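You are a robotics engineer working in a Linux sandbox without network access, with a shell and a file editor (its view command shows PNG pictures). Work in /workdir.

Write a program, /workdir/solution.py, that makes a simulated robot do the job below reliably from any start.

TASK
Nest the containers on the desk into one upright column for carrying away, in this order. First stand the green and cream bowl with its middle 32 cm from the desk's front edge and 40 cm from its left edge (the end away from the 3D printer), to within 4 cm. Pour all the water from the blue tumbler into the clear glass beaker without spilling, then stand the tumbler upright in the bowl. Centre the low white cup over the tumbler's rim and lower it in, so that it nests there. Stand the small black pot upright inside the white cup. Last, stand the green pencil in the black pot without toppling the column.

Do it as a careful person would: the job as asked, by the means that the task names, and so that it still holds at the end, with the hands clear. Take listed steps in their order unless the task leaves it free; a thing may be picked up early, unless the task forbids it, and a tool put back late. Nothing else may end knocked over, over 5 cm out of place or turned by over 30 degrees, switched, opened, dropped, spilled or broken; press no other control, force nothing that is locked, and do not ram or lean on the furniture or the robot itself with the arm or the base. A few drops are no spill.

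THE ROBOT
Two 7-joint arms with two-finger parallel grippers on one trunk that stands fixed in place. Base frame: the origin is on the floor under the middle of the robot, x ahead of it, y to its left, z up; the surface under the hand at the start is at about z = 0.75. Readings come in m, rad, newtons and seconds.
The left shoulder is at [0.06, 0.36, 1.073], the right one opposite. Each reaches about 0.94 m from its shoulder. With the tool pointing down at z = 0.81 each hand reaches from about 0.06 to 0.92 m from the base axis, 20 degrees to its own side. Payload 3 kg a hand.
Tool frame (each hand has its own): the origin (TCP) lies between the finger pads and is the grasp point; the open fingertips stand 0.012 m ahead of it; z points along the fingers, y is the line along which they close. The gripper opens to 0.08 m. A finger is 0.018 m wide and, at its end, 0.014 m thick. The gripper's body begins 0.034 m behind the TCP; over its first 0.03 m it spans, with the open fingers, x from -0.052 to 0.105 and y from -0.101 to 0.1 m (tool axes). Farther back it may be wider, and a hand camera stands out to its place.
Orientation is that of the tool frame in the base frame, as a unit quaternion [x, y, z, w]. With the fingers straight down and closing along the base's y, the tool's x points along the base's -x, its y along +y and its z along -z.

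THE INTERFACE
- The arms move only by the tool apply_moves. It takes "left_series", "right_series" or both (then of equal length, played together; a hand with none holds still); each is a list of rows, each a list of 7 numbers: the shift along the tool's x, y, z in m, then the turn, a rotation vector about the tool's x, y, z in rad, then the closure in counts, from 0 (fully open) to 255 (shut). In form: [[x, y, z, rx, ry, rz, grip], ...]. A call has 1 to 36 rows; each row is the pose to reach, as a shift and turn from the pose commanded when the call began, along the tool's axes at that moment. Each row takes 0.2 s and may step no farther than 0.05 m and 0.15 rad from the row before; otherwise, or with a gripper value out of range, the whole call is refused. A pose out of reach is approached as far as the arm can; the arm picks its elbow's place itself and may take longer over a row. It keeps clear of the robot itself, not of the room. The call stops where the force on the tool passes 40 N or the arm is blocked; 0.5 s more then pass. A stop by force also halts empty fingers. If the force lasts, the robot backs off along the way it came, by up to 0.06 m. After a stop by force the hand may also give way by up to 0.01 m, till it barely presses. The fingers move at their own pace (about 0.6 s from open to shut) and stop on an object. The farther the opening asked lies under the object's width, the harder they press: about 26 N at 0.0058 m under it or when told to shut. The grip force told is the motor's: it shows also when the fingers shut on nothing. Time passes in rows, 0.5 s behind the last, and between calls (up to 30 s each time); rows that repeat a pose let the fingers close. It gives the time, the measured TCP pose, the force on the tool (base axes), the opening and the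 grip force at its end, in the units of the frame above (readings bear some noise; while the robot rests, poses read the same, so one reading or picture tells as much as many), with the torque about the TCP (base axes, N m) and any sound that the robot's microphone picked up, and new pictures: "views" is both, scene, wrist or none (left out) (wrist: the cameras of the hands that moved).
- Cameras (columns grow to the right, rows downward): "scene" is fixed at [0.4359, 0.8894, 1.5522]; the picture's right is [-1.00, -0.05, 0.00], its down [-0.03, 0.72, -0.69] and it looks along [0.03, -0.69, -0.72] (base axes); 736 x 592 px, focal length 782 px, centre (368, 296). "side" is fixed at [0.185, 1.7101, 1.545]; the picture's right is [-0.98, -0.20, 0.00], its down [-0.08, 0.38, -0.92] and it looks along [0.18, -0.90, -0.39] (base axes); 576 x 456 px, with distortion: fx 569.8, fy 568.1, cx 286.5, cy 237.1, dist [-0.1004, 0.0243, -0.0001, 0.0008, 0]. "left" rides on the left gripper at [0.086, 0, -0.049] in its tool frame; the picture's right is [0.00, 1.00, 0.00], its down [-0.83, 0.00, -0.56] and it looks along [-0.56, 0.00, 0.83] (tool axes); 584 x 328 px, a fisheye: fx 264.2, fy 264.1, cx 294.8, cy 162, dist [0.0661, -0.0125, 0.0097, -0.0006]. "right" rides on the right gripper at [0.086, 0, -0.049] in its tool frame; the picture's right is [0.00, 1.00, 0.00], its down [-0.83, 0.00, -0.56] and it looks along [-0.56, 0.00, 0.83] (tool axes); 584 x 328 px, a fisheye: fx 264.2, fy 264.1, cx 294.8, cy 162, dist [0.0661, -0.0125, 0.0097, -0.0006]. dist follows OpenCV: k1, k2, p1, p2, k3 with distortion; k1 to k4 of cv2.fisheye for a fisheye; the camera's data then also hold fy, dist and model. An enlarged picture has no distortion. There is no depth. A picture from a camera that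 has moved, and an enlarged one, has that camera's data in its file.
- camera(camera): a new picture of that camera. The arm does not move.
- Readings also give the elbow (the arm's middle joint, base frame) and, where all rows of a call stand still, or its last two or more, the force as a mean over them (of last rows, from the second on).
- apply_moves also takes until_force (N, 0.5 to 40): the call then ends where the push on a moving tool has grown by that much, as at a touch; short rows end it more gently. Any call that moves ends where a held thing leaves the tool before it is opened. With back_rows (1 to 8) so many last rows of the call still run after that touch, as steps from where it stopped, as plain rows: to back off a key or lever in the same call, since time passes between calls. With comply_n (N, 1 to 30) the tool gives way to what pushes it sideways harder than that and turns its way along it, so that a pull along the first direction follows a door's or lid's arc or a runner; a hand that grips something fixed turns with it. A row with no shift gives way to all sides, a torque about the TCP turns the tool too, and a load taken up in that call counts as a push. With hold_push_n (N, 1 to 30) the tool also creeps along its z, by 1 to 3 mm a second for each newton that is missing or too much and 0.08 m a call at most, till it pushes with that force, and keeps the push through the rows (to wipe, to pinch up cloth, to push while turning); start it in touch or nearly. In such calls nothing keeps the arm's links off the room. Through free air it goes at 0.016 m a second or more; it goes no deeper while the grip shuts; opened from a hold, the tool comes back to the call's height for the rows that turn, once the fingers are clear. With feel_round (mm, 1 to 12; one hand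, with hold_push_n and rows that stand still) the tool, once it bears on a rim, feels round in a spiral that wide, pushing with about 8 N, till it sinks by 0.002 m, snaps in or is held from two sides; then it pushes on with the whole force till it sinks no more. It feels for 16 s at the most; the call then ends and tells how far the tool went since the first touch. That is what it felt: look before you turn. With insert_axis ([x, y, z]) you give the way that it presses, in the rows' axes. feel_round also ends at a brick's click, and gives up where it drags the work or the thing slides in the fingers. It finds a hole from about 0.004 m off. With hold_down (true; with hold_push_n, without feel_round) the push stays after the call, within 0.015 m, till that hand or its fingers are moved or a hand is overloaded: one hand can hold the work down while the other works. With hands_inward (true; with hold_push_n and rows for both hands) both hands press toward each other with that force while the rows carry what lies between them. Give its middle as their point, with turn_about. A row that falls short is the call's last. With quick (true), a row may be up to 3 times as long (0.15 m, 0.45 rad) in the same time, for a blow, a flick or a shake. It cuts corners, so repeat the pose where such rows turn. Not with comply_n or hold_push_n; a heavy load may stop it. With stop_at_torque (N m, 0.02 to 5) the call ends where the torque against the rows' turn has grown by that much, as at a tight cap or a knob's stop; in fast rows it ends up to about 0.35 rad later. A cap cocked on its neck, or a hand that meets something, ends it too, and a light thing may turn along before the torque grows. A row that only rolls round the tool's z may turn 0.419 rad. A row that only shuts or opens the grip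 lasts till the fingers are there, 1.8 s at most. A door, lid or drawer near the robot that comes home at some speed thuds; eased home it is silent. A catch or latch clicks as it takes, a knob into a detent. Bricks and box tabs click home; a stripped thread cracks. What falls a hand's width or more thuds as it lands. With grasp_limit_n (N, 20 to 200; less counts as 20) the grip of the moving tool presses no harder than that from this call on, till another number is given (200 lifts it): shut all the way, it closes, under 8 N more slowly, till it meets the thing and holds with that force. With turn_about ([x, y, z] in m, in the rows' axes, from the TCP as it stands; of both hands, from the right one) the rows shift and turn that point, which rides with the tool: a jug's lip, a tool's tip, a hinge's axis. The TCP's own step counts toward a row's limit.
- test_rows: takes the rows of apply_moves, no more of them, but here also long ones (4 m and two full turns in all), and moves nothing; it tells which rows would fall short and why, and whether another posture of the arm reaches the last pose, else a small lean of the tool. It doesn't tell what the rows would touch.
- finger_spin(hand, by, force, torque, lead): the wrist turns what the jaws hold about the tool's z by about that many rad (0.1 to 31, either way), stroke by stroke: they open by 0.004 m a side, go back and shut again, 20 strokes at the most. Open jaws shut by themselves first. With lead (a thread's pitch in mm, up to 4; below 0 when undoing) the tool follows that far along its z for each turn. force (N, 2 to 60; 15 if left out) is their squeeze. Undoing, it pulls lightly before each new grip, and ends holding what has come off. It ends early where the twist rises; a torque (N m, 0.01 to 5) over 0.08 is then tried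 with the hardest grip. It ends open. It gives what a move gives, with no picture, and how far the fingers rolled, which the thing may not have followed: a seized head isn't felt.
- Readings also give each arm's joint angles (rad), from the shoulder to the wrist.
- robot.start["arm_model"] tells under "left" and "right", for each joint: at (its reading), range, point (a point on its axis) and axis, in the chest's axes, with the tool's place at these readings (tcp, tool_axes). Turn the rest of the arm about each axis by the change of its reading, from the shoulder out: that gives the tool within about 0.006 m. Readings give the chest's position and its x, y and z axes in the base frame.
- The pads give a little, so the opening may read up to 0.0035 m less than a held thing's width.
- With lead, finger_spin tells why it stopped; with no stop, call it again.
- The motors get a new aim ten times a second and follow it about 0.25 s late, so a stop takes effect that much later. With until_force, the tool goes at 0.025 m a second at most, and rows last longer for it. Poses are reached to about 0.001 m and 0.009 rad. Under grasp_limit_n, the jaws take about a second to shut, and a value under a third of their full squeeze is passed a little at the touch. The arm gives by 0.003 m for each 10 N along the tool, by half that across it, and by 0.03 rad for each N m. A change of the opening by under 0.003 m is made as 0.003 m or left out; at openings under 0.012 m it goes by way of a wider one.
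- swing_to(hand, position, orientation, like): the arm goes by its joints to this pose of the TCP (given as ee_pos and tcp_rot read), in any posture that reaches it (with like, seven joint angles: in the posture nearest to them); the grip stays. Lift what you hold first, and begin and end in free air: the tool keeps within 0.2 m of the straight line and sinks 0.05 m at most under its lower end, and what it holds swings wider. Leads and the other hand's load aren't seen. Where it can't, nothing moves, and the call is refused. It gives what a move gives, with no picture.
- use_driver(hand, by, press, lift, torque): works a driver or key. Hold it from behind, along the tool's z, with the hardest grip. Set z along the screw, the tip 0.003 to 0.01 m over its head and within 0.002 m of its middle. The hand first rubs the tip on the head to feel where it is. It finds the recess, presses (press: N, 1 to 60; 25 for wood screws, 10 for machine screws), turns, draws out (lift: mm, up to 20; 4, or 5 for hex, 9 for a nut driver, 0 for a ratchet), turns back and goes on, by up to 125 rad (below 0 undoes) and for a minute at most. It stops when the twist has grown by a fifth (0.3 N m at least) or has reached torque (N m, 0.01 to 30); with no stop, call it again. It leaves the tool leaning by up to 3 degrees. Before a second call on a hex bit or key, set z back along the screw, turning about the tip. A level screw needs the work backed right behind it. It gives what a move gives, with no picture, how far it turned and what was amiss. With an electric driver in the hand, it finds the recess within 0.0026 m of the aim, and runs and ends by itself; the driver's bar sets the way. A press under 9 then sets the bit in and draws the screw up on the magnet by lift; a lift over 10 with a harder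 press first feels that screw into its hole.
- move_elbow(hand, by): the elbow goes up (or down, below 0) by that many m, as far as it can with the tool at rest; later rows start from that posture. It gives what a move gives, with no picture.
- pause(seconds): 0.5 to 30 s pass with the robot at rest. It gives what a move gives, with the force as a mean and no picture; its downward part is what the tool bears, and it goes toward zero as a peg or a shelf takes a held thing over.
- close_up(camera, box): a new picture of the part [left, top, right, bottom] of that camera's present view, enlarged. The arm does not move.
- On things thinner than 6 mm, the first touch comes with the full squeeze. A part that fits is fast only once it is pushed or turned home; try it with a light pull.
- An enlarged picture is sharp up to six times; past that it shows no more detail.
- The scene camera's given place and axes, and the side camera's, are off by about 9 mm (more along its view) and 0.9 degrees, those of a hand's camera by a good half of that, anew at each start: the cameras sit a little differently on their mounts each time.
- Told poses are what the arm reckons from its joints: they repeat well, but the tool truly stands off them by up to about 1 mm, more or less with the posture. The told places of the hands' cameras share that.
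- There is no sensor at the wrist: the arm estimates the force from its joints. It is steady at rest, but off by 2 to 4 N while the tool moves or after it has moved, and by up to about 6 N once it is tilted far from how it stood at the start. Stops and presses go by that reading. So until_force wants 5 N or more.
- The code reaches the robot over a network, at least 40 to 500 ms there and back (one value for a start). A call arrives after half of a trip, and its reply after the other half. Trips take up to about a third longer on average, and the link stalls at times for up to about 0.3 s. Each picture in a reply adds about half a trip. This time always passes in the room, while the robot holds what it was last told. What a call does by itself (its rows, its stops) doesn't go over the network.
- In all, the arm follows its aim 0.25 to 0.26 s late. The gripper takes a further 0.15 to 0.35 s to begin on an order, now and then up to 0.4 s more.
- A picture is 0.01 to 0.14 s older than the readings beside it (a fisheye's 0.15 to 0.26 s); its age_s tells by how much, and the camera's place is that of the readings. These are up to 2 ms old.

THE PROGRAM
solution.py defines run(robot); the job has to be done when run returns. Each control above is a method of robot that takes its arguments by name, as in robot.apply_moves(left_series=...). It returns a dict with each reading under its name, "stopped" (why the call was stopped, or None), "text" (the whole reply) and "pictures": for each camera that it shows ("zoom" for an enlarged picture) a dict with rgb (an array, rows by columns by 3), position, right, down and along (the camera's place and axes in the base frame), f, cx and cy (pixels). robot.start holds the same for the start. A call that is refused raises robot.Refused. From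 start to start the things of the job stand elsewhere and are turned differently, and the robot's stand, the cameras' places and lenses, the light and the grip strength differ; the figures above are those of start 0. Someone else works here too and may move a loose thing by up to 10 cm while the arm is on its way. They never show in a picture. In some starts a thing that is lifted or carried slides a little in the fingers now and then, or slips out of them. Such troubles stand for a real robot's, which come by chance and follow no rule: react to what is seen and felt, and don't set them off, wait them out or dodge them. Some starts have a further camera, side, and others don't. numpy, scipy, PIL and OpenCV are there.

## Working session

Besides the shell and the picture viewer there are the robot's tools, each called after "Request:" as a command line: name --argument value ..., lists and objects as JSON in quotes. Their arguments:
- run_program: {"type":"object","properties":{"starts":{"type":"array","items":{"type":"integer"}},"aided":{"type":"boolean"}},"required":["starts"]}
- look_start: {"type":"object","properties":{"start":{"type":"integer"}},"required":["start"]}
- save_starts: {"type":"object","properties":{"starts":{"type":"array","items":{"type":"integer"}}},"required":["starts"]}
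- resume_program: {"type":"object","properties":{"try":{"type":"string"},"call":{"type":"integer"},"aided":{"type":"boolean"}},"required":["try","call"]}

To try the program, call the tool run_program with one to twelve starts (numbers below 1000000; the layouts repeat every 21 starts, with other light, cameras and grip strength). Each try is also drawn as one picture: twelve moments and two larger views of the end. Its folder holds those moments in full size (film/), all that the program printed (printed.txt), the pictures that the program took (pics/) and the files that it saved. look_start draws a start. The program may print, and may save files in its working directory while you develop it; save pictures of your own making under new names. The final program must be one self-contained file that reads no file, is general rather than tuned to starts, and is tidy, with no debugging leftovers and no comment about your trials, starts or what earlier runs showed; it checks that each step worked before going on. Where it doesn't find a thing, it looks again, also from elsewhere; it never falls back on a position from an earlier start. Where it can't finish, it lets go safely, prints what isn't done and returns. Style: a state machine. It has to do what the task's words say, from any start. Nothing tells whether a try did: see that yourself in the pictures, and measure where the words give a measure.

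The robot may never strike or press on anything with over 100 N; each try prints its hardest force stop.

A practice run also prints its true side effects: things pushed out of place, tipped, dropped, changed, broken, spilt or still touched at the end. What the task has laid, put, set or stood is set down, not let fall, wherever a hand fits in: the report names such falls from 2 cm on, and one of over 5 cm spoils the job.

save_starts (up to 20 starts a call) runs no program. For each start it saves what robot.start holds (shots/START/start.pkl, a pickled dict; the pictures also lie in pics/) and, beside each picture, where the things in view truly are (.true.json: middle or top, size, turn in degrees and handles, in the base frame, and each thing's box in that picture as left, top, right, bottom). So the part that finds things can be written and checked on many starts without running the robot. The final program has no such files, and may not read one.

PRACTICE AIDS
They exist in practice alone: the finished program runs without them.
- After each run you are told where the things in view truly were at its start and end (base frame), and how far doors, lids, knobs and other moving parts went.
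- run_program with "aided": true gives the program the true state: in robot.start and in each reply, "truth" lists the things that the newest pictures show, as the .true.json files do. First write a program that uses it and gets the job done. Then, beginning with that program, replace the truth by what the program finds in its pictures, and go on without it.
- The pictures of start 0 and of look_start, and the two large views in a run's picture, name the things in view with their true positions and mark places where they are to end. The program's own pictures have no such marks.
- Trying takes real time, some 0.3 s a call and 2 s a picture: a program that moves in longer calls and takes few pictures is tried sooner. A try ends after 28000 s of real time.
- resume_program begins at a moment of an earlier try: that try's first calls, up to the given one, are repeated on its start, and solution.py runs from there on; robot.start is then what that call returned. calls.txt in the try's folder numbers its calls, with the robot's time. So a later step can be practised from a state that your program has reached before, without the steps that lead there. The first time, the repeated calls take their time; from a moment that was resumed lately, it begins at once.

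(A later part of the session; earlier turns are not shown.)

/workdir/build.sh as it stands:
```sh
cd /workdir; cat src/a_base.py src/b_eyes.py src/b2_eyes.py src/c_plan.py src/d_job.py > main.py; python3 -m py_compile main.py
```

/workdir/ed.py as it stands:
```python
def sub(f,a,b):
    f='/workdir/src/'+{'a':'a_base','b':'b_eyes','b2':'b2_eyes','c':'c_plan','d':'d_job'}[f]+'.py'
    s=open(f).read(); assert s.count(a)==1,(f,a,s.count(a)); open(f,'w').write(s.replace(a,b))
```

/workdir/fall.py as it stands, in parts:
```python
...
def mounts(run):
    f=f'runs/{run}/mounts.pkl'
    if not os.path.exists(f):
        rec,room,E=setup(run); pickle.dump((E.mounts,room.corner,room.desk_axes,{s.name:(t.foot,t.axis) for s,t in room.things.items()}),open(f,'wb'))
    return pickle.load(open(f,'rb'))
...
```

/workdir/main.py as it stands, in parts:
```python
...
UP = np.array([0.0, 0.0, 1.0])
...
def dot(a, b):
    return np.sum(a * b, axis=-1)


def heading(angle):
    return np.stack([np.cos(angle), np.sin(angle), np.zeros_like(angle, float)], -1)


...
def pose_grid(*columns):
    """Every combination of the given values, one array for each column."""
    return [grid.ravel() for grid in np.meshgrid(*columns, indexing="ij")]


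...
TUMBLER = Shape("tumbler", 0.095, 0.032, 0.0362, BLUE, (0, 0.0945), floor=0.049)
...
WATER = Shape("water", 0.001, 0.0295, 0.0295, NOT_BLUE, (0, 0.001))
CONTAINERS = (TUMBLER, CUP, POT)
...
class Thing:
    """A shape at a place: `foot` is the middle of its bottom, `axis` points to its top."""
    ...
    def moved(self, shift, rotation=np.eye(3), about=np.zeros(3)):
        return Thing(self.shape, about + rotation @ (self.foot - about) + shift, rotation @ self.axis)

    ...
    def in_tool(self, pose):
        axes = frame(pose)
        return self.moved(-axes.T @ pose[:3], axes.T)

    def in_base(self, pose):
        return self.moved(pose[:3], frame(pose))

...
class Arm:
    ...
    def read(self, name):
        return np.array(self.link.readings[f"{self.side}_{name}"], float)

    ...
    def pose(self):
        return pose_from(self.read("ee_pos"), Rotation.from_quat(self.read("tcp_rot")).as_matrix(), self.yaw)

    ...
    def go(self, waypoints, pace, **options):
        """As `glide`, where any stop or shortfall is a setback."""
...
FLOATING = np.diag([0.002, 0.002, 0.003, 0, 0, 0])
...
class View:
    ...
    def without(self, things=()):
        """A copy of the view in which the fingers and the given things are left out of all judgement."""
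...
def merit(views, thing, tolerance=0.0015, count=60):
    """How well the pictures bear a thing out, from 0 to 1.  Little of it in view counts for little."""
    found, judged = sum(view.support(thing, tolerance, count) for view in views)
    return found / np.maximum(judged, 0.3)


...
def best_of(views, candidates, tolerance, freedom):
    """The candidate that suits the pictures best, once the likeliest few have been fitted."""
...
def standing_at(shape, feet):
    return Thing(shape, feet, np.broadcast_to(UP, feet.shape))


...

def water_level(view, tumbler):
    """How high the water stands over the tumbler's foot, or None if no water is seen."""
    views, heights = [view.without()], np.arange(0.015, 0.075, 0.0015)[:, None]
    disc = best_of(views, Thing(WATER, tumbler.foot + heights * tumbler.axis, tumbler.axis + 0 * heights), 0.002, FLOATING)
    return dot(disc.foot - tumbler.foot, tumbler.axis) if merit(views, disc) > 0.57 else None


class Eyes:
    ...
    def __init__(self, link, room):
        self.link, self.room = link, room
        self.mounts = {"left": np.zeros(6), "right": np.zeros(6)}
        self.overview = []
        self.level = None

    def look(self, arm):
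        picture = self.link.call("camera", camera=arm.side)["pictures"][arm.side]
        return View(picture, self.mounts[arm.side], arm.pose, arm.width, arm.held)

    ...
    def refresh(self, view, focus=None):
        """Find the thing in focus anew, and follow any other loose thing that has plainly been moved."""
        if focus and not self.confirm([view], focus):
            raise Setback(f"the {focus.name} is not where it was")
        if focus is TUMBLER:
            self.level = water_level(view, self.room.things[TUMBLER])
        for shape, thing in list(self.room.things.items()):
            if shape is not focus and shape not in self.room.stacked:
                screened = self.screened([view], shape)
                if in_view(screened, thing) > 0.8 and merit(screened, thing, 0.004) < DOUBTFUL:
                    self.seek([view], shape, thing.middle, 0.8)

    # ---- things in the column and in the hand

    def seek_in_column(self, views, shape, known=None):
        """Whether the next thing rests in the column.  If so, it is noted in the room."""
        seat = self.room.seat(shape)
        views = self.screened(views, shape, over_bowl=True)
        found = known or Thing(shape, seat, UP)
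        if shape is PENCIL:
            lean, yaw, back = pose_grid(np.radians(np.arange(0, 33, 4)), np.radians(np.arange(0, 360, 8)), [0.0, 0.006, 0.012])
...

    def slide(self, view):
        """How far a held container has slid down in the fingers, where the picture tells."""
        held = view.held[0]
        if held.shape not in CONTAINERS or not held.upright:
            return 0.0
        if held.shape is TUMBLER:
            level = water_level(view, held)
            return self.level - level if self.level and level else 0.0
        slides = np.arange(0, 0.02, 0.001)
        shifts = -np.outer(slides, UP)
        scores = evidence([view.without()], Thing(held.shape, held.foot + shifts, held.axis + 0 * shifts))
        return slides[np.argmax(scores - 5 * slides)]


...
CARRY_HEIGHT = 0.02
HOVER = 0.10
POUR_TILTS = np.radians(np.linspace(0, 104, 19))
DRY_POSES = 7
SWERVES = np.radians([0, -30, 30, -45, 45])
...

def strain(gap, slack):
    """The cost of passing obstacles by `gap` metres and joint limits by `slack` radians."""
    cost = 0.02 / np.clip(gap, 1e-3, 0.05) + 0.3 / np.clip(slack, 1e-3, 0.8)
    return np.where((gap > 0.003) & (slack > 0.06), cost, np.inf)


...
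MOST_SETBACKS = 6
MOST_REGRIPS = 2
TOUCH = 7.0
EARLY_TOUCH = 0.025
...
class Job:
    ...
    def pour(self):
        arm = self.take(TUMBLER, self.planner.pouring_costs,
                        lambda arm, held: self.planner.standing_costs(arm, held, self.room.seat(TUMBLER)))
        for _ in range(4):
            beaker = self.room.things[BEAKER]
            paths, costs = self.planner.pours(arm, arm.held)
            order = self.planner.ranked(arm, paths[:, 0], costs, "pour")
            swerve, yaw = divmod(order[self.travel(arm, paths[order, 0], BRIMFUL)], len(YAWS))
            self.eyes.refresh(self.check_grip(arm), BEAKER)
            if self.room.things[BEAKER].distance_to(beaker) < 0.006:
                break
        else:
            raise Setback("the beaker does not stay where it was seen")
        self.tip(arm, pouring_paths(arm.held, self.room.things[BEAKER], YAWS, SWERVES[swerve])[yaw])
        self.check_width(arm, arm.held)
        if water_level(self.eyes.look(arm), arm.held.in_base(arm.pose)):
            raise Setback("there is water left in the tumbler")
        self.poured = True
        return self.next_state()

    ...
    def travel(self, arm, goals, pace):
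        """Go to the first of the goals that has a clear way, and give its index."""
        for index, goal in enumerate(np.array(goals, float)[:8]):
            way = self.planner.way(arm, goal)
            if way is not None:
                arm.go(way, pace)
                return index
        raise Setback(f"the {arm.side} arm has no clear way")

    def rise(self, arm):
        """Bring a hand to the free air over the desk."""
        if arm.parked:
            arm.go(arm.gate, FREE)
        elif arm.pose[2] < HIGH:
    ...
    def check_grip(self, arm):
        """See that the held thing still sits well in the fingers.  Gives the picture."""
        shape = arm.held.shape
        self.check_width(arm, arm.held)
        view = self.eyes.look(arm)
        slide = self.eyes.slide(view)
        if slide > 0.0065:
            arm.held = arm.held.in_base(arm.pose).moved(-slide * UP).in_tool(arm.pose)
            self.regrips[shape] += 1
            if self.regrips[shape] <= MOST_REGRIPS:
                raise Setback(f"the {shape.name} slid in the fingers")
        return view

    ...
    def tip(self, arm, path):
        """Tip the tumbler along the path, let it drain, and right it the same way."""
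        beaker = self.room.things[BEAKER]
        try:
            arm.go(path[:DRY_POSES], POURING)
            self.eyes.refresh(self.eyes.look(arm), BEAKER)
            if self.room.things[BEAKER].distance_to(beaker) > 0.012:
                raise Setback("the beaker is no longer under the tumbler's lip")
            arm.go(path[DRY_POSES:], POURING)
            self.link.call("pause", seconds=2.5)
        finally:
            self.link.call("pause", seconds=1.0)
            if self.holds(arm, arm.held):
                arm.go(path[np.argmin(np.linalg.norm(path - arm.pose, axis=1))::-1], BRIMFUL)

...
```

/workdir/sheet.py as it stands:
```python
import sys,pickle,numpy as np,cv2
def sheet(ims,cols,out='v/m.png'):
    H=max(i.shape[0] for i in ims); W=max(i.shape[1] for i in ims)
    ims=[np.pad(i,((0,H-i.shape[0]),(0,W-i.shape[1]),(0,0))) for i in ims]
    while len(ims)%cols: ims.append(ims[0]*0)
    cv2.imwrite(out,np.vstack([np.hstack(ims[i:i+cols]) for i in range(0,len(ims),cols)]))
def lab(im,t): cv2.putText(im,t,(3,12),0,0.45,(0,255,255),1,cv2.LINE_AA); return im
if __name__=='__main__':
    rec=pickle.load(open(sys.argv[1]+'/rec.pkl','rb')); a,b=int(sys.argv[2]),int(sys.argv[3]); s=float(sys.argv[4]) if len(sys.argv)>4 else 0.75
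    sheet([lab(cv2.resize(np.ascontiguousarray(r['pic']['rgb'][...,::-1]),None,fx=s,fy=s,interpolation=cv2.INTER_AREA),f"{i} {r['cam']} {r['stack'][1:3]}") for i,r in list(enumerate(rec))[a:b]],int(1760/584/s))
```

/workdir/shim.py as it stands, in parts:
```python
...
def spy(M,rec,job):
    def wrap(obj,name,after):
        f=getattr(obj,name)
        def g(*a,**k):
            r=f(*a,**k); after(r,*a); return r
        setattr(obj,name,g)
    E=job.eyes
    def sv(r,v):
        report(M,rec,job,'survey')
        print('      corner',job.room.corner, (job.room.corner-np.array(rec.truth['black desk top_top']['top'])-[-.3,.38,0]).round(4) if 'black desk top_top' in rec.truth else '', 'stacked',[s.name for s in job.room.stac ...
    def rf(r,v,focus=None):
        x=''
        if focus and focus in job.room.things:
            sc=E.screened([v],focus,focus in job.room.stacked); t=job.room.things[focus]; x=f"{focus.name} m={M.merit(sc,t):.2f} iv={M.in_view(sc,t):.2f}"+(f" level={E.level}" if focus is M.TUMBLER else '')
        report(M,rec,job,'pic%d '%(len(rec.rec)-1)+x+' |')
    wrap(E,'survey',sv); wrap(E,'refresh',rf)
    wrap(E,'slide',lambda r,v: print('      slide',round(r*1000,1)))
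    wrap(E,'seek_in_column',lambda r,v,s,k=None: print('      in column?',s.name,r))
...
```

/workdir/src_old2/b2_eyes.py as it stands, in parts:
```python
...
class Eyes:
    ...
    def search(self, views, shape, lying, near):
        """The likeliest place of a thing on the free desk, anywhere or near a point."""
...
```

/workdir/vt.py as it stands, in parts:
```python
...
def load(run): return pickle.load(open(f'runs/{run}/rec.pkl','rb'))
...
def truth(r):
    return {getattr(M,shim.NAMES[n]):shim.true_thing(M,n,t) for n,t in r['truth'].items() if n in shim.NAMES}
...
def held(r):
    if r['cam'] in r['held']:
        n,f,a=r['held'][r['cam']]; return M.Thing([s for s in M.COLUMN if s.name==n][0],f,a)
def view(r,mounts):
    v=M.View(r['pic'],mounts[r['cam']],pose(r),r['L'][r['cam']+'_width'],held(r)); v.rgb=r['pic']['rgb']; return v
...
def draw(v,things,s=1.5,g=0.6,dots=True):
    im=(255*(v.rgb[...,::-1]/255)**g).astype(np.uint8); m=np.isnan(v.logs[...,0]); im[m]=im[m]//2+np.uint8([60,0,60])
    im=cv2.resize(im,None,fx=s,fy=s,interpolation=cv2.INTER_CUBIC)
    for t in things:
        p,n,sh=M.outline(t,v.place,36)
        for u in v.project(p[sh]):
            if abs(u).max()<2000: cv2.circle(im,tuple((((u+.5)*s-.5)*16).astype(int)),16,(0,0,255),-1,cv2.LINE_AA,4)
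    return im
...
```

View /workdir/v/m.png

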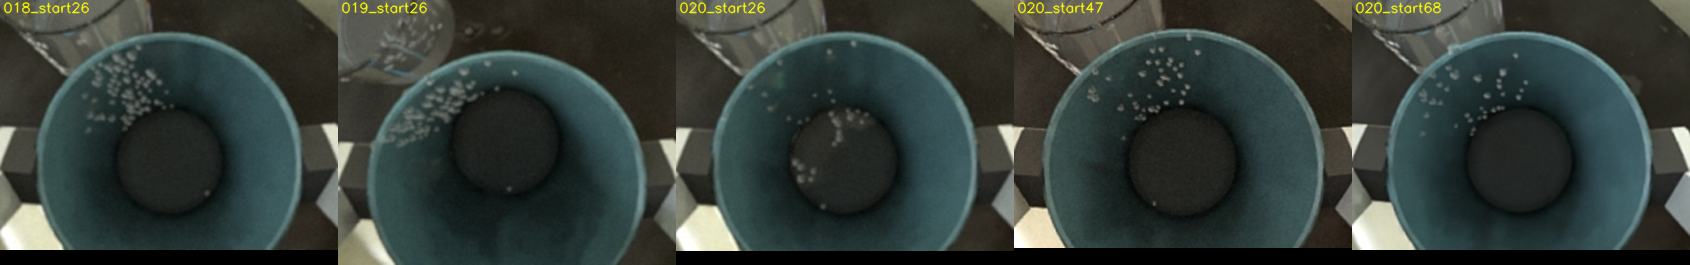

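```bash
cd /workdir && cat > t35.py <<'EOF'
import re,glob,numpy as np
n=0
for d in sorted(glob.glob('runs/0[0-9][0-9]_*')):
    try: L=open(d+'/log.txt').read().split('\n')
    except: continue
    if int(d[5:8])<11: continue
    n+=1; prev=None; pl=''
    for i,l in enumerate(L):
        if 'DROP' in l: prev='x'
        m=re.search(r'#(\d+) t=\S+ (\S+) . n=(\d+) p=(\[.*?\]) w=(\S+).*heldErr=(\[.*?\]) tilt=(\S+)',l)
        if m:
            e=np.array(eval(m[6])); 
            if prev is not None and not isinstance(prev,str) and np.linalg.norm(e-prev)>5: print(d[5:],m[1],m[2],'n',m[3],'w',pw,'->',m[5],prev,'->',e,'tilt',m[7],'p',pp,m[4], 'LEFT' if any('left the tool' in x for x in L[i:i+3]) else '')
            if not isinstance(prev,str): prev=e; pp=m[4]; pw=m[5]
        elif '#' in l and 'set_opening<take' in l: prev=np.zeros(3); pp=re.search(r'p=(\[.*?\])',l)[1]; pw=re.search(r' w=(\S+)',l)[1]
        elif '#' in l: prev=None
print(n,'runs')
EOF
python3 t35.py | cut -c1-220
```

```text
011_start0 25 take<place_bowl n 5 w 0.0045 -> 0.0045 [0. 0. 0.] -> [7. 2. 0.] tilt 1 p [0.77, 0.117, 0.802] [0.77, 0.116, 0.821] 
011_start0 27 let_go<recover n 5 w 0.0045 -> 0.0045 [7. 2. 0.] -> [-1. -0. -1.] tilt 0 p [0.77, 0.116, 0.821] [0.771, 0.116, 0.801] 
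011_start0 88 set_opening<release<put n 3 w 0.0637 -> 0.0797 [-0.  0.  0.] -> [ 6.  0. 14.] tilt 1 p [0.672, 0.1, 0.865] [0.672, 0.1, 0.865] 
011_start0 132 set_opening<release<put n 3 w 0.0066 -> 0.0246 [ 1.  0. -1.] -> [ 9.  2. -9.] tilt 103 p [0.671, 0.087, 0.891] [0.671, 0.087, 0.891] 
011_start1 42 take<place_bowl n 5 w 0.0034 -> 0.0034 [0. 0. 0.] -> [-6.  1. -1.] tilt 1 p [0.664, -0.114, 0.801] [0.664, -0.114, 0.821] 
011_start1 44 travel<put<place_bowl n 12 w 0.0034 -> 0.0034 [-6.  1. -1.] -> [-1. -0.  0.] tilt 1 p [0.664, -0.114, 0.821] [0.663, 0.073, 0.82] 
011_start1 48 set_opening<release<put n 3 w 0.0034 -> 0.0405 [-0.  0.  0.] -> [-0. 16. -3.] tilt 0 p [0.664, 0.074, 0.801] [0.664, 0.074, 0.8] 
011_start1 93 set_opening<release<put n 3 w 0.0643 -> 0.0799 [ 0.  0. -1.] -> [0. 0. 8.] tilt 0 p [0.669, 0.015, 0.863] [0.669, 0.015, 0.863] 
011_start1 127 set_opening<release<put n 3 w 0.0065 -> 0.0245 [-1. -0.  0.] -> [ 8.  6. -9.] tilt 100 p [0.667, 0.004, 0.912] [0.668, 0.004, 0.912] 
011_start2 44 travel<put<place_bowl n 12 w 0.0051 -> 0.0051 [-4.  1. -0.] -> [2. 0. 1.] tilt 1 p [0.69, 0.028, 0.821] [0.635, 0.122, 0.822] 
011_start2 91 set_opening<release<put n 3 w 0.0649 -> 0.0798 [ 1. -0.  0.] -> [-1.  0. 10.] tilt 3 p [0.622, 0.049, 0.862] [0.622, 0.049, 0.862] 
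011_start2 127 set_opening<release<put n 3 w 0.0067 -> 0.0246 [-0.  1. -1.] -> [ 1. 13.  9.] tilt 68 p [0.622, 0.036, 0.91] [0.622, 0.036, 0.91] 
011_start4 82 set_opening<release<put n 3 w 0.0645 -> 0.0797 [-0. -0. -1.] -> [-0. -0.  8.] tilt 0 p [0.671, -0.002, 0.862] [0.671, -0.002, 0.863] 
011_start4 120 set_opening<release<put n 3 w 0.0065 -> 0.0243 [-0. -1.  0.] -> [ 0.  5. -0.] tilt 88 p [0.667, -0.013, 0.915] [0.667, -0.013, 0.915] 
012_start10 26 take<place_bowl n 5 w 0.0034 -> 0.0034 [0. 0. 0.] -> [ 5. -0. -1.] tilt 1 p [0.717, -0.005, 0.801] [0.717, -0.005, 0.821] 
012_start10 28 travel<put<place_bowl n 12 w 0.0034 -> 0.0034 [ 5. -0. -1.] -> [-1.  0.  0.] tilt 1 p [0.717, -0.005, 0.821] [0.599, 0.127, 0.82] 
012_start10 32 set_opening<release<put n 3 w 0.0034 -> 0.0395 [ 0. -1. -1.] -> [ 1. 14. -3.] tilt 0 p [0.598, 0.126, 0.8] [0.598, 0.126, 0.8] 
012_start10 79 set_opening<release<put n 3 w 0.0633 -> 0.0801 [-0. -0. -0.] -> [ 1. -1.  7.] tilt 1 p [0.621, 0.07, 0.864] [0.622, 0.071, 0.864] 
012_start10 117 set_opening<release<put n 3 w 0.0064 -> 0.0244 [ 0. -0. -0.] -> [ -8.  -4. -10.] tilt 109 p [0.62, 0.058, 0.911] [0.62, 0.058, 0.911] 
012_start11 32 set_opening<release<put n 3 w 0.0033 -> 0.0404 [-0.  0.  0.] -> [-0. 16. -2.] tilt 0 p [0.704, 0.164, 0.8] [0.705, 0.164, 0.8] 
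012_start11 78 set_opening<release<put n 3 w 0.0639 -> 0.08 [-0. -0.  0.] -> [-3. -0. 16.] tilt 2 p [0.677, 0.111, 0.864] [0.677, 0.111, 0.865] 
012_start11 110 travel<put<stack n 23 w 0.0065 -> 0.0056 [-0.  0. -0.] -> [ 1. -0.  5.] tilt 93 p [0.586, -0.096, 0.784] [0.673, 0.102, 0.979] 
012_start11 112 put<stack n 4 w 0.0056 -> 0.0056 [ 1. -0.  5.] -> [-0. -0.  0.] tilt 93 p [0.673, 0.102, 0.979] [0.669, 0.1, 0.966] 
012_start11 114 set_opening<release<put n 3 w 0.0056 -> 0.0236 [-0.  0.  0.] -> [ -8.   4. -10.] tilt 113 p [0.671, 0.099, 0.904] [0.671, 0.099, 0.904] 
012_start3 96 set_opening<release<put n 3 w 0.0649 -> 0.0798 [-1. -0. -0.] -> [0. 0. 8.] tilt 1 p [0.619, 0.097, 0.863] [0.619, 0.097, 0.863] 
012_start3 136 set_opening<release<put n 3 w 0.0061 -> 0.0239 [-1.  0. -0.] -> [-3.  9. 11.] tilt 75 p [0.617, 0.086, 0.898] [0.617, 0.086, 0.898] 
012_start5 80 set_opening<release<put n 3 w 0.0644 -> 0.0799 [ 0. -1.  1.] -> [ 2. -0. 14.] tilt 1 p [0.633, 0.049, 0.864] [0.634, 0.049, 0.864] 
012_start5 123 set_opening<release<put n 3 w 0.0063 -> 0.0244 [-0. -1. -0.] -> [  9.   2. -10.] tilt 113 p [0.639, 0.062, 0.89] [0.639, 0.062, 0.89] 
012_start6 24 take<place_bowl n 5 w 0.0033 -> 0.0036 [0. 0. 0.] -> [ 5.  0. -1.] tilt 1 p [0.761, -0.051, 0.801] [0.76, -0.051, 0.821] 
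012_start6 26 travel<put<place_bowl n 11 w 0.0036 -> 0.0036 [ 5.  0. -1.] -> [0. 1. 0.] tilt 1 p [0.76, -0.051, 0.821] [0.659, 0.091, 0.82] 
012_start6 78 set_opening<release<put n 3 w 0.0645 -> 0.0795 [0. 1. 1.] -> [ 2. -2.  8.] tilt 2 p [0.721, 0.049, 0.864] [0.722, 0.05, 0.864] 
012_start6 116 set_opening<release<put n 3 w 0.0066 -> 0.0246 [ 1. -0. -0.] -> [-2. -9. 13.] tilt 74 p [0.719, 0.036, 0.914] [0.719, 0.036, 0.913] 
012_start7 32 set_opening<release<put n 3 w 0.0034 -> 0.0395 [ 0. -0. -0.] -> [-1. 15. -2.] tilt 0 p [0.649, 0.069, 0.801] [0.649, 0.069, 0.801] 
012_start7 79 set_opening<release<put n 3 w 0.0631 -> 0.0802 [-1.  0. -0.] -> [ 0. -0. 10.] tilt 1 p [0.668, 0.012, 0.862] [0.668, 0.012, 0.862] 
012_start7 119 set_opening<release<put n 3 w 0.0065 -> 0.0243 [ 0. -1. -1.] -> [ 1.  5. -1.] tilt 89 p [0.67, -0.001, 0.91] [0.67, -0.001, 0.91] 
012_start8 78 set_opening<release<put n 3 w 0.0646 -> 0.0797 [ 1.  0. -0.] -> [ 3. -1. 15.] tilt 2 p [0.722, 0.1, 0.864] [0.722, 0.1, 0.864] 
012_start8 119 set_opening<release<put n 3 w 0.0058 -> 0.0238 [ 1.  0. -0.] -> [ 0. -6.  0.] tilt 89 p [0.726, 0.112, 0.89] [0.726, 0.112, 0.89] 
012_start9 78 set_opening<release<put n 3 w 0.0646 -> 0.0796 [ 0. -0.  0.] -> [-1.  0. 16.] tilt 1 p [0.722, 0.098, 0.863] [0.722, 0.098, 0.863] 
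012_start9 121 set_opening<release<put n 3 w 0.0065 -> 0.0245 [-0.  0.  0.] -> [ 4.  5. -5.] tilt 93 p [0.717, 0.087, 0.905] [0.717, 0.087, 0.905] 
013_start15 30 take<place_bowl n 5 w 0.0035 -> 0.0035 [0. 0. 0.] -> [ 6.  2. -1.] tilt 1 p [0.68, 0.124, 0.801] [0.68, 0.124, 0.82] 
013_start15 50 travel<pour n 30 w 0.0697 -> 0.0699 [-0. -0. -0.] -> [-10.  -1.  18.] tilt 0 p [0.395, 0.177, 0.851] [0.702, 0.308, 0.854] 
014_start16 30 take<place_bowl n 5 w 0.0035 -> 0.0035 [0. 0. 0.] -> [ 7. -2. -0.] tilt 1 p [0.68, -0.068, 0.801] [0.68, -0.068, 0.82] 
014_start18 50 take<place_bowl n 5 w 0.0035 -> 0.0035 [0. 0. 0.] -> [ 7.  0. -1.] tilt 1 p [0.736, -0.112, 0.8] [0.735, -0.112, 0.82] 
014_start19 28 take<place_bowl n 5 w 0.0049 -> 0.008 [0. 0. 0.] -> [ 3.  8. 12.] tilt 10 p [0.774, -0.06, 0.801] [0.773, -0.061, 0.821] 
014_start19 30 travel<put<put_on_desk n 10 w 0.008 -> 0.0047 [ 3.  8. 12.] -> [ 4.  0. -1.] tilt 1 p [0.773, -0.061, 0.821] [0.649, -0.018, 0.82] 
014_start19 123 take<stack n 5 w 0.0063 -> 0.0063 [0. 0. 0.] -> [ 6. -0.  2.] tilt 20 p [0.648, -0.162, 0.766] [0.647, -0.162, 0.786] 
014_start19 125 travel<put<stack n 25 w 0.0063 -> 0.0 [ 6. -0.  2.] -> [-21.  19.  23.] tilt 90 p [0.647, -0.162, 0.786] [0.606, -0.13, 0.797] LEFT
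014_start20 30 take<place_bowl n 5 w 0.004 -> 0.004 [0. 0. 0.] -> [7. 1. 1.] tilt 2 p [0.766, 0.123, 0.8] [0.766, 0.123, 0.82] 
014_start22 48 take<place_bowl n 5 w 0.0036 -> 0.0036 [0. 0. 0.] -> [-7.  1. -1.] tilt 1 p [0.662, -0.116, 0.8] [0.662, -0.115, 0.819] 
014_start22 116 travel<put<stack n 13 w 0.0353 -> 0.0 [ 1.  0. -0.] -> [ -9.  72. 115.] tilt 90 p [0.582, 0.133, 0.826] [0.632, 0.064, 0.911] LEFT
014_start25 101 travel<put<stack n 17 w 0.0325 -> 0.0226 [-3.  1.  1.] -> [38. -5. 20.] tilt 0 p [0.442, -0.111, 0.827] [0.517, -0.075, 0.827] LEFT
015_start27 28 take<place_bowl n 5 w 0.0036 -> 0.0036 [0. 0. 0.] -> [ 5.  1. -0.] tilt 1 p [0.762, -0.051, 0.8] [0.761, -0.051, 0.819] 
015_start31 30 take<place_bowl n 5 w 0.0035 -> 0.0035 [0. 0. 0.] -> [ 5.  1. -1.] tilt 1 p [0.717, -0.004, 0.8] [0.717, -0.005, 0.82] 
015_start33 68 let_go<recover n 0 w 0.071 -> 0.071 [ 0. -0. -0.] -> [ 3. -0. -6.] tilt 0 p [0.428, 0.172, 0.851] [0.428, 0.172, 0.85] 
015_start36 35 take<place_bowl n 5 w 0.0035 -> 0.0035 [0. 0. 0.] -> [-7. -4. -1.] tilt 1 p [0.66, 0.028, 0.801] [0.66, 0.028, 0.82] 
015_start37 30 take<place_bowl n 5 w 0.0042 -> 0.004 [0. 0. 0.] -> [ 6. -4.  1.] tilt 3 p [0.681, -0.069, 0.8] [0.68, -0.069, 0.82] 
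015_start37 100 travel<put<stack n 17 w 0.0374 -> 0.0113 [ 0. -0.  0.] -> [50. 22. 21.] tilt 0 p [0.424, -0.002, 0.826] [0.491, -0.001, 0.827] LEFT
016_start18 50 take<place_bowl n 5 w 0.0035 -> 0.0035 [0. 0. 0.] -> [ 6. -0. -1.] tilt 1 p [0.735, -0.112, 0.801] [0.735, -0.112, 0.82] 
016_start27 28 take<place_bowl n 5 w 0.0036 -> 0.0036 [0. 0. 0.] -> [ 6.  2. -0.] tilt 1 p [0.761, -0.051, 0.8] [0.761, -0.051, 0.82] 
016_start28 122 take<stack n 5 w 0.0361 -> 0.0262 [0. 0. 0.] -> [ 2.  1. 20.] tilt 0 p [0.477, -0.289, 0.807] [0.477, -0.289, 0.828] LEFT
016_start30 35 take<place_bowl n 5 w 0.0034 -> 0.0034 [0. 0. 0.] -> [-4.  4. -1.] tilt 1 p [0.729, 0.155, 0.801] [0.729, 0.156, 0.82] 
016_start31 30 take<place_bowl n 5 w 0.0035 -> 0.0035 [0. 0. 0.] -> [ 5.  2. -0.] tilt 1 p [0.716, -0.004, 0.8] [0.716, -0.004, 0.82] 
016_start32 52 tip<pour n 26 w 0.0698 -> 0.0055 [ 0.  0. -1.] -> [ 9. 23. 60.] tilt 0 p [0.492, 0.203, 0.854] [0.5, 0.232, 0.891] LEFT
016_start32 53 tip<pour n 13 w 0.0055 -> 0.0 [ 9. 23. 60.] -> [ 8. 13. 35.] tilt 2 p [0.5, 0.232, 0.891] [0.493, 0.202, 0.858] 
018_start27 28 take<place_bowl n 5 w 0.0036 -> 0.0036 [0. 0. 0.] -> [ 5.  1. -1.] tilt 1 p [0.762, -0.051, 0.8] [0.762, -0.051, 0.82] 
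018_start27 48 take<pour n 5 w 0.07 -> 0.07 [0. 0. 0.] -> [-10.   0.  16.] tilt 0 p [0.452, 0.108, 0.831] [0.451, 0.109, 0.85] 
018_start27 50 let_go<recover n 0 w 0.07 -> 0.07 [-10.   0.  16.] -> [-0. -0. -0.] tilt 0 p [0.451, 0.109, 0.85] [0.451, 0.109, 0.85] 
018_start31 30 take<place_bowl n 5 w 0.0035 -> 0.0035 [0. 0. 0.] -> [ 5.  1. -1.] tilt 1 p [0.718, -0.004, 0.8] [0.718, -0.005, 0.82] 
019_start18 50 take<place_bowl n 5 w 0.0035 -> 0.0035 [0. 0. 0.] -> [ 6.  0. -1.] tilt 1 p [0.736, -0.112, 0.8] [0.736, -0.113, 0.82] 
019_start19 57 take<place_bowl n 5 w 0.004 -> 0.0038 [0. 0. 0.] -> [-9.  3.  0.] tilt 2 p [0.806, 0.094, 0.8] [0.807, 0.094, 0.819] 
019_start19 159 take<set_aside<stand_up n 5 w 0.037 -> 0.0369 [0. 0. 0.] -> [1. 0. 6.] tilt 79 p [0.672, -0.11, 0.772] [0.669, -0.119, 0.793] 
019_start19 200 travel<put<stack n 16 w 0.0323 -> 0.0143 [-0. -0. -1.] -> [15. 10. 43.] tilt 0 p [0.787, -0.209, 0.829] [0.766, -0.135, 0.844] LEFT
019_start19 237 put<stack n 10 w 0.0323 -> 0.0319 [ 1. -0. -1.] -> [-2. -0.  4.] tilt 4 p [0.728, 0.004, 0.922] [0.729, 0.004, 0.872] 
019_start27 28 take<place_bowl n 5 w 0.0036 -> 0.0036 [0. 0. 0.] -> [ 6.  1. -0.] tilt 1 p [0.761, -0.051, 0.8] [0.76, -0.052, 0.819] 
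019_start27 30 travel<put<put_on_desk n 12 w 0.0036 -> 0.003 [ 6.  1. -0.] -> [ 9.  0. 18.] tilt 3 p [0.76, -0.052, 0.819] [0.655, 0.087, 0.82] 
019_start27 32 put<put_on_desk<place_bowl n 3 w 0.003 -> 0.003 [ 9.  0. 18.] -> [ 9. -2. 13.] tilt 6 p [0.655, 0.087, 0.82] [0.655, 0.088, 0.817] 
019_start27 33 put<put_on_desk<place_bowl n 5 w 0.003 -> 0.005 [ 9. -2. 13.] -> [ 10. -11. -16.] tilt 28 p [0.655, 0.088, 0.817] [0.654, 0.087, 0.796] 
019_start27 171 travel<put<stack n 16 w 0.0327 -> 0.0198 [-1.  0. -0.] -> [ 60. -22.  71.] tilt 90 p [0.515, -0.005, 0.826] [0.602, 0.011, 0.867] LEFT
019_start27 172 let_go<recover n 0 w 0.0198 -> 0.0 [ 60. -22.  71.] -> [ 65. -17.  72.] tilt 93 p [0.602, 0.011, 0.867] [0.602, 0.011, 0.867] 
020_start49 50 travel<pour n 22 w 0.07 -> 0.0697 [-0.  0. -0.] -> [-2.  0. 23.] tilt 0 p [0.423, 0.145, 0.851] [0.624, 0.247, 0.933] 
62 runs
```

```bash
cd /workdir && cat > t36.py <<'EOF'
from vt import *
from fall import mounts
from main import *
ims=[]
for run in ('020_start49','013_start15','018_start27','015_start33'):
    rec=load(run); m=mounts(run)[0]
    ks=[i for i,r in enumerate(rec) if 'check_grip' in r['stack'] and 'pour' in r['stack']][:2]
    for k in ks:
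        v=view(rec[k],m); t=truth(rec[k])[TUMBLER]
        ims.append(lab(draw(v,[v.held[0]],0.75),f"{run} {k} true {((t.middle-v.held[0].middle)*1000).round()}"))
sheet(ims,4)
EOF
python3 t36.py
```

```text
(no output)
```

View /workdir/v/m.png

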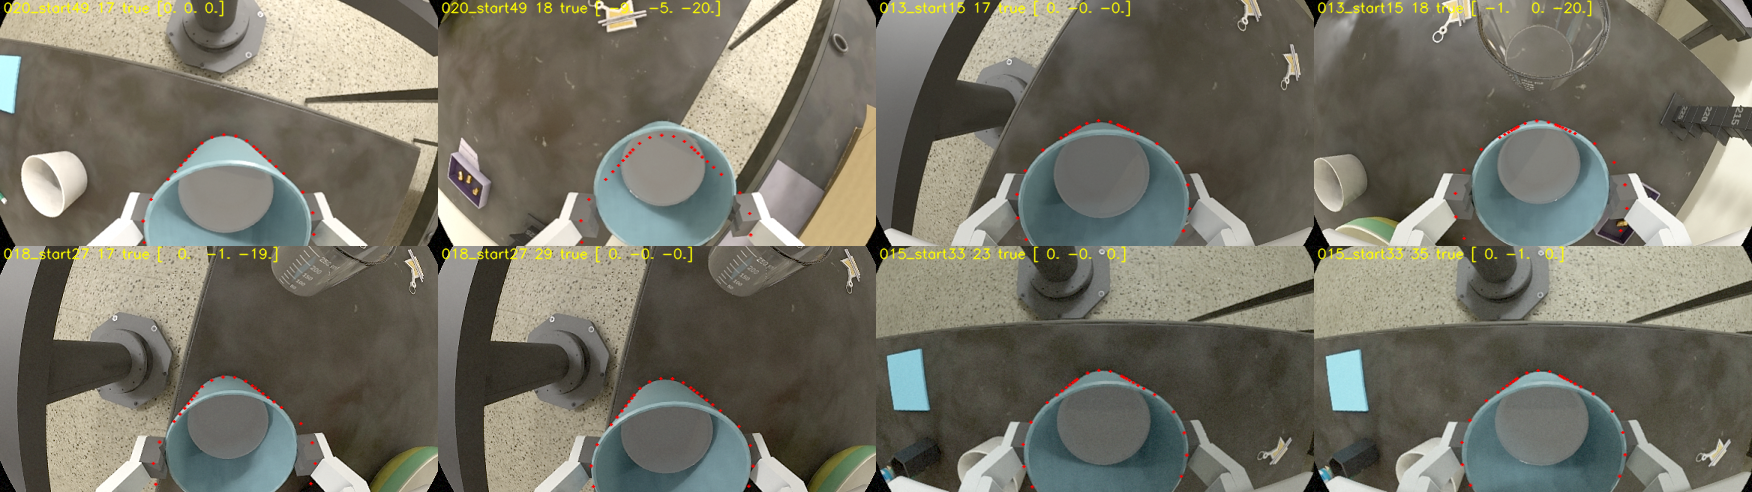

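```bash
cd /workdir && cat > t37.py <<'EOF'
from vt import *
from fall import mounts
from main import *
import sys,glob,warnings,time; warnings.simplefilter('ignore')
def cache():
    out=[]
    for d in sorted(glob.glob('runs/01[3-9]*/rec.pkl')+glob.glob('runs/02*/rec.pkl')):
        run=d.split('/')[1]; rec=load(run)
        if 'water tumbler' not in rec[7]['truth']: continue
        m=mounts(run)
        for k,r in enumerate(rec):
            if r['cam'] in r['held'] and r['held'][r['cam']][0]=='tumbler': out.append((run,k,r,m))
    pickle.dump(out,open('tum.pkl','wb'))
if __name__=='__main__': cache()
EOF
time python3 t37.py; ls -la tum.pkl; grep -h 'beaker m=' runs/01[3-9]*/log.txt runs/02*/log.txt | sed 's/.*beaker m=\([0-9.]*\) iv=\([0-9.]*\).*/\1 \2/' | sort -n | head -14 | tr '\n' ';'
```

```text
-rw-r--r-- 1 agent agent 143240030 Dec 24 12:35 tum.pkl
0.51 0.87;0.59 1.00;0.63 0.95;0.63 1.00;0.64 1.00;0.65 0.95;0.65 1.00;0.65 1.00;0.65 1.00;0.66 1.00;0.67 1.00;0.69 1.00;0.71 0.83;0.72 0.96;
real	2m0.048s
user	2m51.074s
sys	0m12.733s
```

```bash
cd /workdir && cat > t38.py <<'EOF'
from vt import *
from main import *
import sys,warnings,time; warnings.simplefilter('ignore')
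D=pickle.load(open('tum.pkl','rb')); rows=[]
def slid(view):
    held=view.held[0]
    down,ahead=pose_grid(np.arange(0,0.031,0.002),np.arange(-0.016,0.017,0.002))
    shifts=np.outer(ahead,heading(view.pose[3]))-np.outer(down,UP)
    c=Thing(held.shape,held.foot+shifts,held.axis+0*shifts)
    s=merit([view],c,0.002,80)
    i=np.argmax(s); return shifts[i],s[i],merit([view],held,0.002,80)
t0=time.time()
for run,k,r,m in D:
    v=view(r,m[0]); h=v.held[0]
    if not h.upright: continue
    t=np.array(r['truth']['water tumbler']['centre'])-h.middle
    s,a,b=slid(v); e=np.linalg.norm(s-t)*1000
    rows.append((e,a,b,np.linalg.norm(s)*1000))
    if e>4.5 or np.linalg.norm(t)>0.005 or b<0.6: print(run,k,r['stack'][1],'pitch',np.degrees(v.pose[4]).round(),'true',(t*1000).round(),'est',(s*1000).round(),f'best {a:.2f} nominal {b:.2f}')
rows=np.array(rows); print(len(rows),np.percentile(rows,[0,5,50,95,100],axis=0).round(2),time.time()-t0)
EOF
python3 t38.py | tail -40
```

```text
013_start15 18 check_grip pitch -30.0 true [ -1.   0. -20.] est [ -1.   2. -16.] best 1.00 nominal 0.76
014_start24 27 put pitch -30.0 true [-0. -1. -0.] est [ 0. -4. -6.] best 1.00 nominal 0.98
015_start27 21 put pitch -30.0 true [-0.  0.  0.] est [-2. -3. -8.] best 0.82 nominal 0.80
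015_start34 21 put pitch -30.0 true [-0. -0. -0.] est [ 0. -0. -6.] best 0.98 nominal 0.98
015_start37 21 put pitch -30.0 true [-1. -0.  1.] est [-2. -3. -4.] best 0.83 nominal 0.76
016_start17 21 put pitch -30.0 true [-1. -0. -0.] est [ 0. -4. -6.] best 0.89 nominal 0.87
016_start27 21 put pitch -31.0 true [0. 0. 0.] est [-2. -3. -6.] best 0.85 nominal 0.80
018_start27 17 check_grip pitch -30.0 true [  0.  -1. -19.] est [ -1.   2. -16.] best 1.00 nominal 0.81
018_start27 33 put pitch -30.0 true [-0. -0.  0.] est [-2. -3. -6.] best 0.83 nominal 0.80
019_start27 21 put pitch -30.0 true [1. 0. 0.] est [-3. -3. -6.] best 0.83 nominal 0.80
020_start49 18 check_grip pitch -30.0 true [ -9.  -5. -20.] est [-10.  -6. -18.] best 1.00 nominal 0.10
200 [[ 0.21  0.81  0.1   0.  ]
 [ 0.82  0.89  0.82  0.  ]
 [ 2.37  1.    1.    2.  ]
 [ 3.81  1.    1.    6.  ]
 [ 9.22  1.    1.   21.63]] 2.9094526767730713
```

```bash
cd /workdir && python3 - <<'EOF'
import re,glob,numpy as np
for d in sorted(glob.glob('runs/01[1-9]_*')+glob.glob('runs/02*')):
    try: L=open(d+'/log.txt').read().split('\n')
    except: continue
    last=''
    for l in L:
        if l.startswith('    #'): last=l.split()[2]
        m=re.search(r'MOVED (\D+) (\[.*\]) -> (\[.*\]) tilt (\S+)',l)
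        if m:
            v=np.array(eval(m[3]))-eval(m[2])
            if np.linalg.norm(v[:2])>0.028 and abs(v[2])<0.003: print(d[5:],m[1],(v[:2]*1000).round(),last)
EOF
cat > t39.py <<'EOF'
from vt import *
from fall import mounts
from main import *
import sys,glob,warnings; warnings.simplefilter('ignore')
def slid(view,mask):
    held=view.held[0]
    down,along=pose_grid(np.arange(0,0.031,0.002),np.arange(-0.016,0.017,0.002))
    shifts=np.outer(along,heading(view.pose[3]))-np.outer(down,UP)
    s=merit([view.without() if mask else view],Thing(held.shape,held.foot+shifts,held.axis+0*shifts),0.002,80)
    return shifts[np.argmax(s-5*np.hypot(down,along))]
res={}
for d in sorted(glob.glob('runs/01[3-9]*/rec.pkl')+glob.glob('runs/02*/rec.pkl')):
    run=d.split('/')[1]; rec=load(run)
    if 'water tumbler' not in rec[7]['truth']: continue
    m=mounts(run)
    for k,r in enumerate(rec):
        if r['cam'] in r['held'] and r['held'][r['cam']][0] in('tumbler','cup','pot'):
            v=view(r,m[0]); h=v.held[0]
            if not h.upright or (h.shape is not TUMBLER and 'check_grip' not in r['stack']): continue
            t=truth(r)[h.shape].middle-h.middle
            for mask in (0,1): res.setdefault((h.shape.name,mask),[]).append((round(np.linalg.norm(slid(v,mask))*1000),round(np.linalg.norm(t)*1000)))
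from collections import Counter
for k,v in res.items(): print(k,len(v),sorted(Counter(x for x in v if x[0]>3 or x[1]>5).items()))
EOF
python3 t39.py
```

```text
011_start0 pencil [-15.  50.] take<stack
011_start4 bowl [-52.  34.] approach<take<place_bowl
012_start5 pencil [13. 79.] approach<take<stack
012_start8 pencil [18. 75.] approach<take<stack
012_start9 printed pot [-7. 55.] approach<take<stack
013_start13 desiccant cup [73. -6.] approach<take<stack
013_start14 desiccant cup [18. 60.] approach<take<stack
014_start19 pencil [27. 84.] approach<take<stack
015_start29 printed pot [-78.  46.] approach<take<stack
015_start33 printed pot [66. 68.] approach<take<stack
015_start36 bowl [-57.  47.] approach<take<place_bowl
016_start17 printed pot [-32. -65.] approach<take<stack
016_start30 bowl [-88.  26.] approach<take<place_bowl
018_start26 water tumbler [27. 19.] set_opening<take<set_aside
019_start19 bowl [14. 83.] approach<take<place_bowl
019_start26 desiccant cup [-36. -71.] approach<take<stack
('cup', 0) 55 []
('cup', 1) 55 [((16, 1), 1)]
('tumbler', 0) 200 [((4, 1), 1), ((6, 0), 1), ((6, 1), 1), ((16, 19), 1), ((16, 20), 1), ((22, 22), 1)]
('tumbler', 1) 200 [((0, 19), 1), ((0, 20), 1), ((4, 0), 1), ((4, 1), 1), ((6, 1), 3), ((11, 22), 1)]
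('pot', 0) 55 [((4, 2), 3), ((6, 1), 1), ((7, 0), 1), ((7, 1), 1)]
('pot', 1) 55 [((4, 1), 1), ((4, 2), 2), ((6, 1), 1), ((7, 0), 1), ((7, 1), 1)]
```

```bash
cd /workdir && python3 - <<'EOF'
from ed import sub
s=open('src/b2_eyes.py').read()
i=s.index('\n    def slide(self, view):')
s=s[:i]
open('src/b2_eyes.py','w').write(s)
sub('b2','''    # ---- things in the column and in the hand''','''    # ---- things in the column''')
sub('b2','''def water_level(view, tumbler):
    """How high the water stands over the tumbler's foot, or None if no water is seen."""
    views, heights = [view.without()], np.arange(0.015, 0.075, 0.0015)[:, None]
    disc = best_of(views, Thing(WATER, tumbler.foot + heights * tumbler.axis, tumbler.axis + 0 * heights), 0.002, FLOATING)
    return dot(disc.foot - tumbler.foot, tumbler.axis) if merit(views, disc) > 0.57 else None
''','''def shows_water(view):
    """Whether a water surface is seen in the held tumbler."""
    tumbler, views = view.held[0], [view.without()]
    levels = standing_at(WATER, tumbler.foot + np.outer(np.arange(0.015, 0.075, 0.0015), tumbler.axis))
    return merit(views, best_of(views, levels, 0.002, FLOATING)) > 0.57


def slide(view):
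    """The shift by which a held container has slid in the fingers: down, and along the pads."""
    held = view.held[0]
    if held.shape not in CONTAINERS or not held.upright:
        return np.zeros(3)
    down, along = pose_grid(np.arange(0, 0.031, 0.002), np.arange(-0.016, 0.017, 0.002))
    shifts = np.outer(along, heading(view.pose[3])) - np.outer(down, UP)
    scores = merit([view], Thing(held.shape, held.foot + shifts, held.axis + 0 * shifts), 0.002, 80)
    return shifts[np.argmax(scores - 5 * np.hypot(down, along))]
''')
sub('b2','''        self.level = None
''','')
sub('b2','''        if focus is TUMBLER:
            self.level = water_level(view, self.room.things[TUMBLER])
''','')
sub('d','''        if water_level(self.eyes.look(arm), arm.held.in_base(arm.pose)):
''','''        if shows_water(self.eyes.look(arm)):
''')
sub('d','''        slide = self.eyes.slide(view)
        if slide > 0.0065:
            arm.held = arm.held.in_base(arm.pose).moved(-slide * UP).in_tool(arm.pose)
''','''        shift = slide(view)
        if np.linalg.norm(shift) > MOST_SLIDE:
            arm.held = view.held[0].moved(shift).in_tool(view.pose)
''')
sub('d','MOST_REGRIPS = 2\n','MOST_REGRIPS = 3\nMOST_SLIDE = 0.009\n')
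sub('d','''        """Go to the first of the goals that has a clear way, and give its index."""
        for index, goal in enumerate(np.array(goals, float)[:8]):
            way = self.planner.way(arm, goal)
            if way is not None:
                arm.go(way, pace)
                return index
''','''        """Go to the first of the goals that has a clear way, and give its index.
        The tumbler could knock things over if it slid unnoticed, so its grip is checked on the way."""
        for index, goal in enumerate(np.array(goals, float)[:8]):
            way = self.planner.way(arm, goal)
            if way is not None:
                *first, last = legs(way, arm.pose[2]) if arm.held and arm.held.shape is TUMBLER else [way]
                for leg in first:
                    arm.go(leg, pace)
                    self.check_grip(arm)
                arm.go(last, pace)
                return index
''')
sub('d','seconds=2.5','seconds=6.0')
sub('c','''def strain(gap, slack):''','''def legs(way, level):
    """A way cut into short legs for as long as it keeps to the level, and one more for the rest."""
    low = np.argmin(np.append(way[:, 2] < level + 0.008, False))
    length = np.linalg.norm(np.diff(way[:low, :3], axis=0), axis=1).sum()
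    return [leg for leg in (*np.array_split(way[:low], int(length / LONGEST_LEG) + 1), way[low:]) if len(leg)]


def strain(gap, slack):''')
sub('c','HOVER = 0.10\n','HOVER = 0.10\nLONGEST_LEG = 0.12\n')
EOF
sed -i "s/+(f\" level={E.level}\" if focus is M.TUMBLER else '')//; s/    wrap(E,'slide',lambda r,v: print('      slide',round(r\*1000,1)))/    wrap(M,'slide',lambda r,v: print('      slide',round(np.linalg.norm(r)*1000,1)))/" shim.py; grep -n "slide\|level" shim.py; sh build.sh
cat > t40.py <<'EOF'
from vt import *
from main import *
import warnings; warnings.simplefilter('ignore')
from collections import Counter
c=Counter()
for run,k,r,m in pickle.load(open('tum.pkl','rb')):
    v=view(r,m[0])
    if v.held[0].upright: c[tuple(r['stack'][1:3]),shows_water(v)]+=1
print(c)
EOF
python3 t40.py; awk 'length>120' main.py | wc -l
```

```text
76:    wrap(M,'slide',lambda r,v: print('      slide',round(np.linalg.norm(r)*1000,1)))
Counter({(('check_grip', 'take'), np.True_): 53, (('check_grip', 'pour'), np.True_): 50, (('pour',), np.False_): 48, (('put', 'stack'), np.False_): 48, (('check_grip', 'pour'), np.False_): 1})
23
```

```bash
cd /workdir && for f in src/*.py; do awk -v f=$f 'length>120{print f":"FNR": "$0}' $f; done; python3 - <<'EOF'
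import ast,re
src=open('/workdir/main.py').read(); t=ast.parse(src); names=set()
for n in ast.walk(t):
    if isinstance(n,(ast.FunctionDef,ast.ClassDef)): names.add(n.name)
    if isinstance(n,ast.Name) and isinstance(n.ctx,ast.Store): names.add(n.id)
    if isinstance(n,ast.Attribute) and isinstance(n.ctx,ast.Store): names.add(n.attr)
    if isinstance(n,ast.alias): names.add(n.asname or n.name)
print([n for n in sorted(names) if len(re.findall(r'\b'+n+r'\b',src))<2])
EOF
```

```text
src/a_base.py:205:         return np.maximum(np.linalg.norm(self.foot - other.foot, axis=-1), np.linalg.norm(self.top - other.top, axis=-1))
src/b2_eyes.py:72:     return contrast(views, tone, patch(thing, radii, heights), share, patch(bowl, [0.05, 0.06, 0.07], [BOWL.height])) > least
src/b2_eyes.py:130:         marks = fit(views, marks, 4 * STANDING, [0.02, 0.014, 0.01, 0.007, 0.005, 0.003, 0.002, 0.001], [*self.mounts.values()])
src/b2_eyes.py:153:         _, left = first_edge(np.array([angle]), np.pi / 2, np.arange(0.25, 0.65, 0.002), front - np.linspace(0.03, 0.5, 30))
src/b2_eyes.py:185:         grid = self.room.on_desk(*np.meshgrid(np.arange(0.01, DESK_SIZE[0], spacing), -np.arange(0.01, DESK_SIZE[1], spacing)))
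src/b2_eyes.py:202:             relief = ndimage.uniform_filter(np.ma.masked_invalid(edges).mean(0).filled(0), int(2.5 * shape.rim_radius / spacing))
src/b2_eyes.py:205:         index, yaw = pose_grid(np.argsort(relief[free])[-300:], np.linspace(0, np.pi if shape is PENCIL else 2 * np.pi, 30))
src/b2_eyes.py:232:         finds = [(on_desk, lying), (on_desk, self.search_standing(on_desk, shape, near, FALLEN_RADIUS, upside_down=True))]
src/b2_eyes.py:249:         fitted = refit(screened, known, PERCHED if over_bowl and shape is not BOWL else STANDING if known.vertical else LYING)
src/b2_eyes.py:275:             lean, yaw, back = pose_grid(np.radians(np.arange(0, 33, 4)), np.radians(np.arange(0, 360, 8)), [0.0, 0.006, 0.012])
src/b2_eyes.py:276:             found = best_of(views, Thing(PENCIL_OVER_POT, seat - back[:, None] * heading(yaw), leaning(lean, yaw)), 0.003, LEANING)
src/b2_eyes.py:279:             found = best_of(views, standing_at(shape, seat + np.column_stack(pose_grid(across, across, 0))), 0.003, STANDING)
src/b_eyes.py:101:         return [self.pose[:3] + (points + [0, self.opening / 2, 0]) * [1, side, 1] @ frame(self.pose).T for side in (1, -1)]
src/b_eyes.py:128:         values = cv2.remap(cv2.transform(self.logs, np.float32([tone])), rows, None, cv2.INTER_LINEAR, borderValue=np.nan)
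src/c_plan.py:49:     return poses_at(upper_end - np.outer(depth, UP) - 0.004 * np.sin(pitch)[:, None] * heading(yaw), yaw, pitch), opening
src/c_plan.py:61:     depth = np.minimum(depth, (PALM_CLEARANCE + AHEAD_OF_PADS - thing.shape.rim_radius * np.sin(off_axis)) / np.abs(np.cos(off_axis)))
src/d_job.py:33:                          (0.56, 0.22, 1.10, -90, -20, 0), (0.52, 0.18, 1.10, -175, -14, 0)]) * [1, 1, 1, *np.radians([1, 1, 1])]
src/d_job.py:120:                 for pose in poses if arm.side == "left" else poses * [1, -1, 1, -1, 1, 1] + [0, SURVEY_MIRROR, 0, 0, 0, 0]:
src/d_job.py:223:         usable = self.room.within_desk(feet, shape.rim_radius + 0.005) & is_bare(self.eyes.overview, feet, shape.rim_radius + 0.005)
src/d_job.py:233:         worth = np.minimum(room, 0.06 if self.room.things[shape].upright else 0.11) - 0.15 * np.linalg.norm(feet - self.room.things[shape].foot, axis=1)
src/d_job.py:257:             self.travel(arm, [[0.42, 0.09 + 0.19 * arm.outward, 1.08, 0, 0, 0], raised(arm.pose, 1.08 - arm.pose[2])], FREE)
src/d_job.py:284:                 pose = min(grips(self.room.things[shape])[0], key=lambda grip: np.linalg.norm(grip - pose), default=pose)
src/d_job.py:363:             order = self.planner.ranked(arm, goals, self.planner.standing_costs(arm, arm.held, planned), f"stand the {shape.name}")
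[]
```

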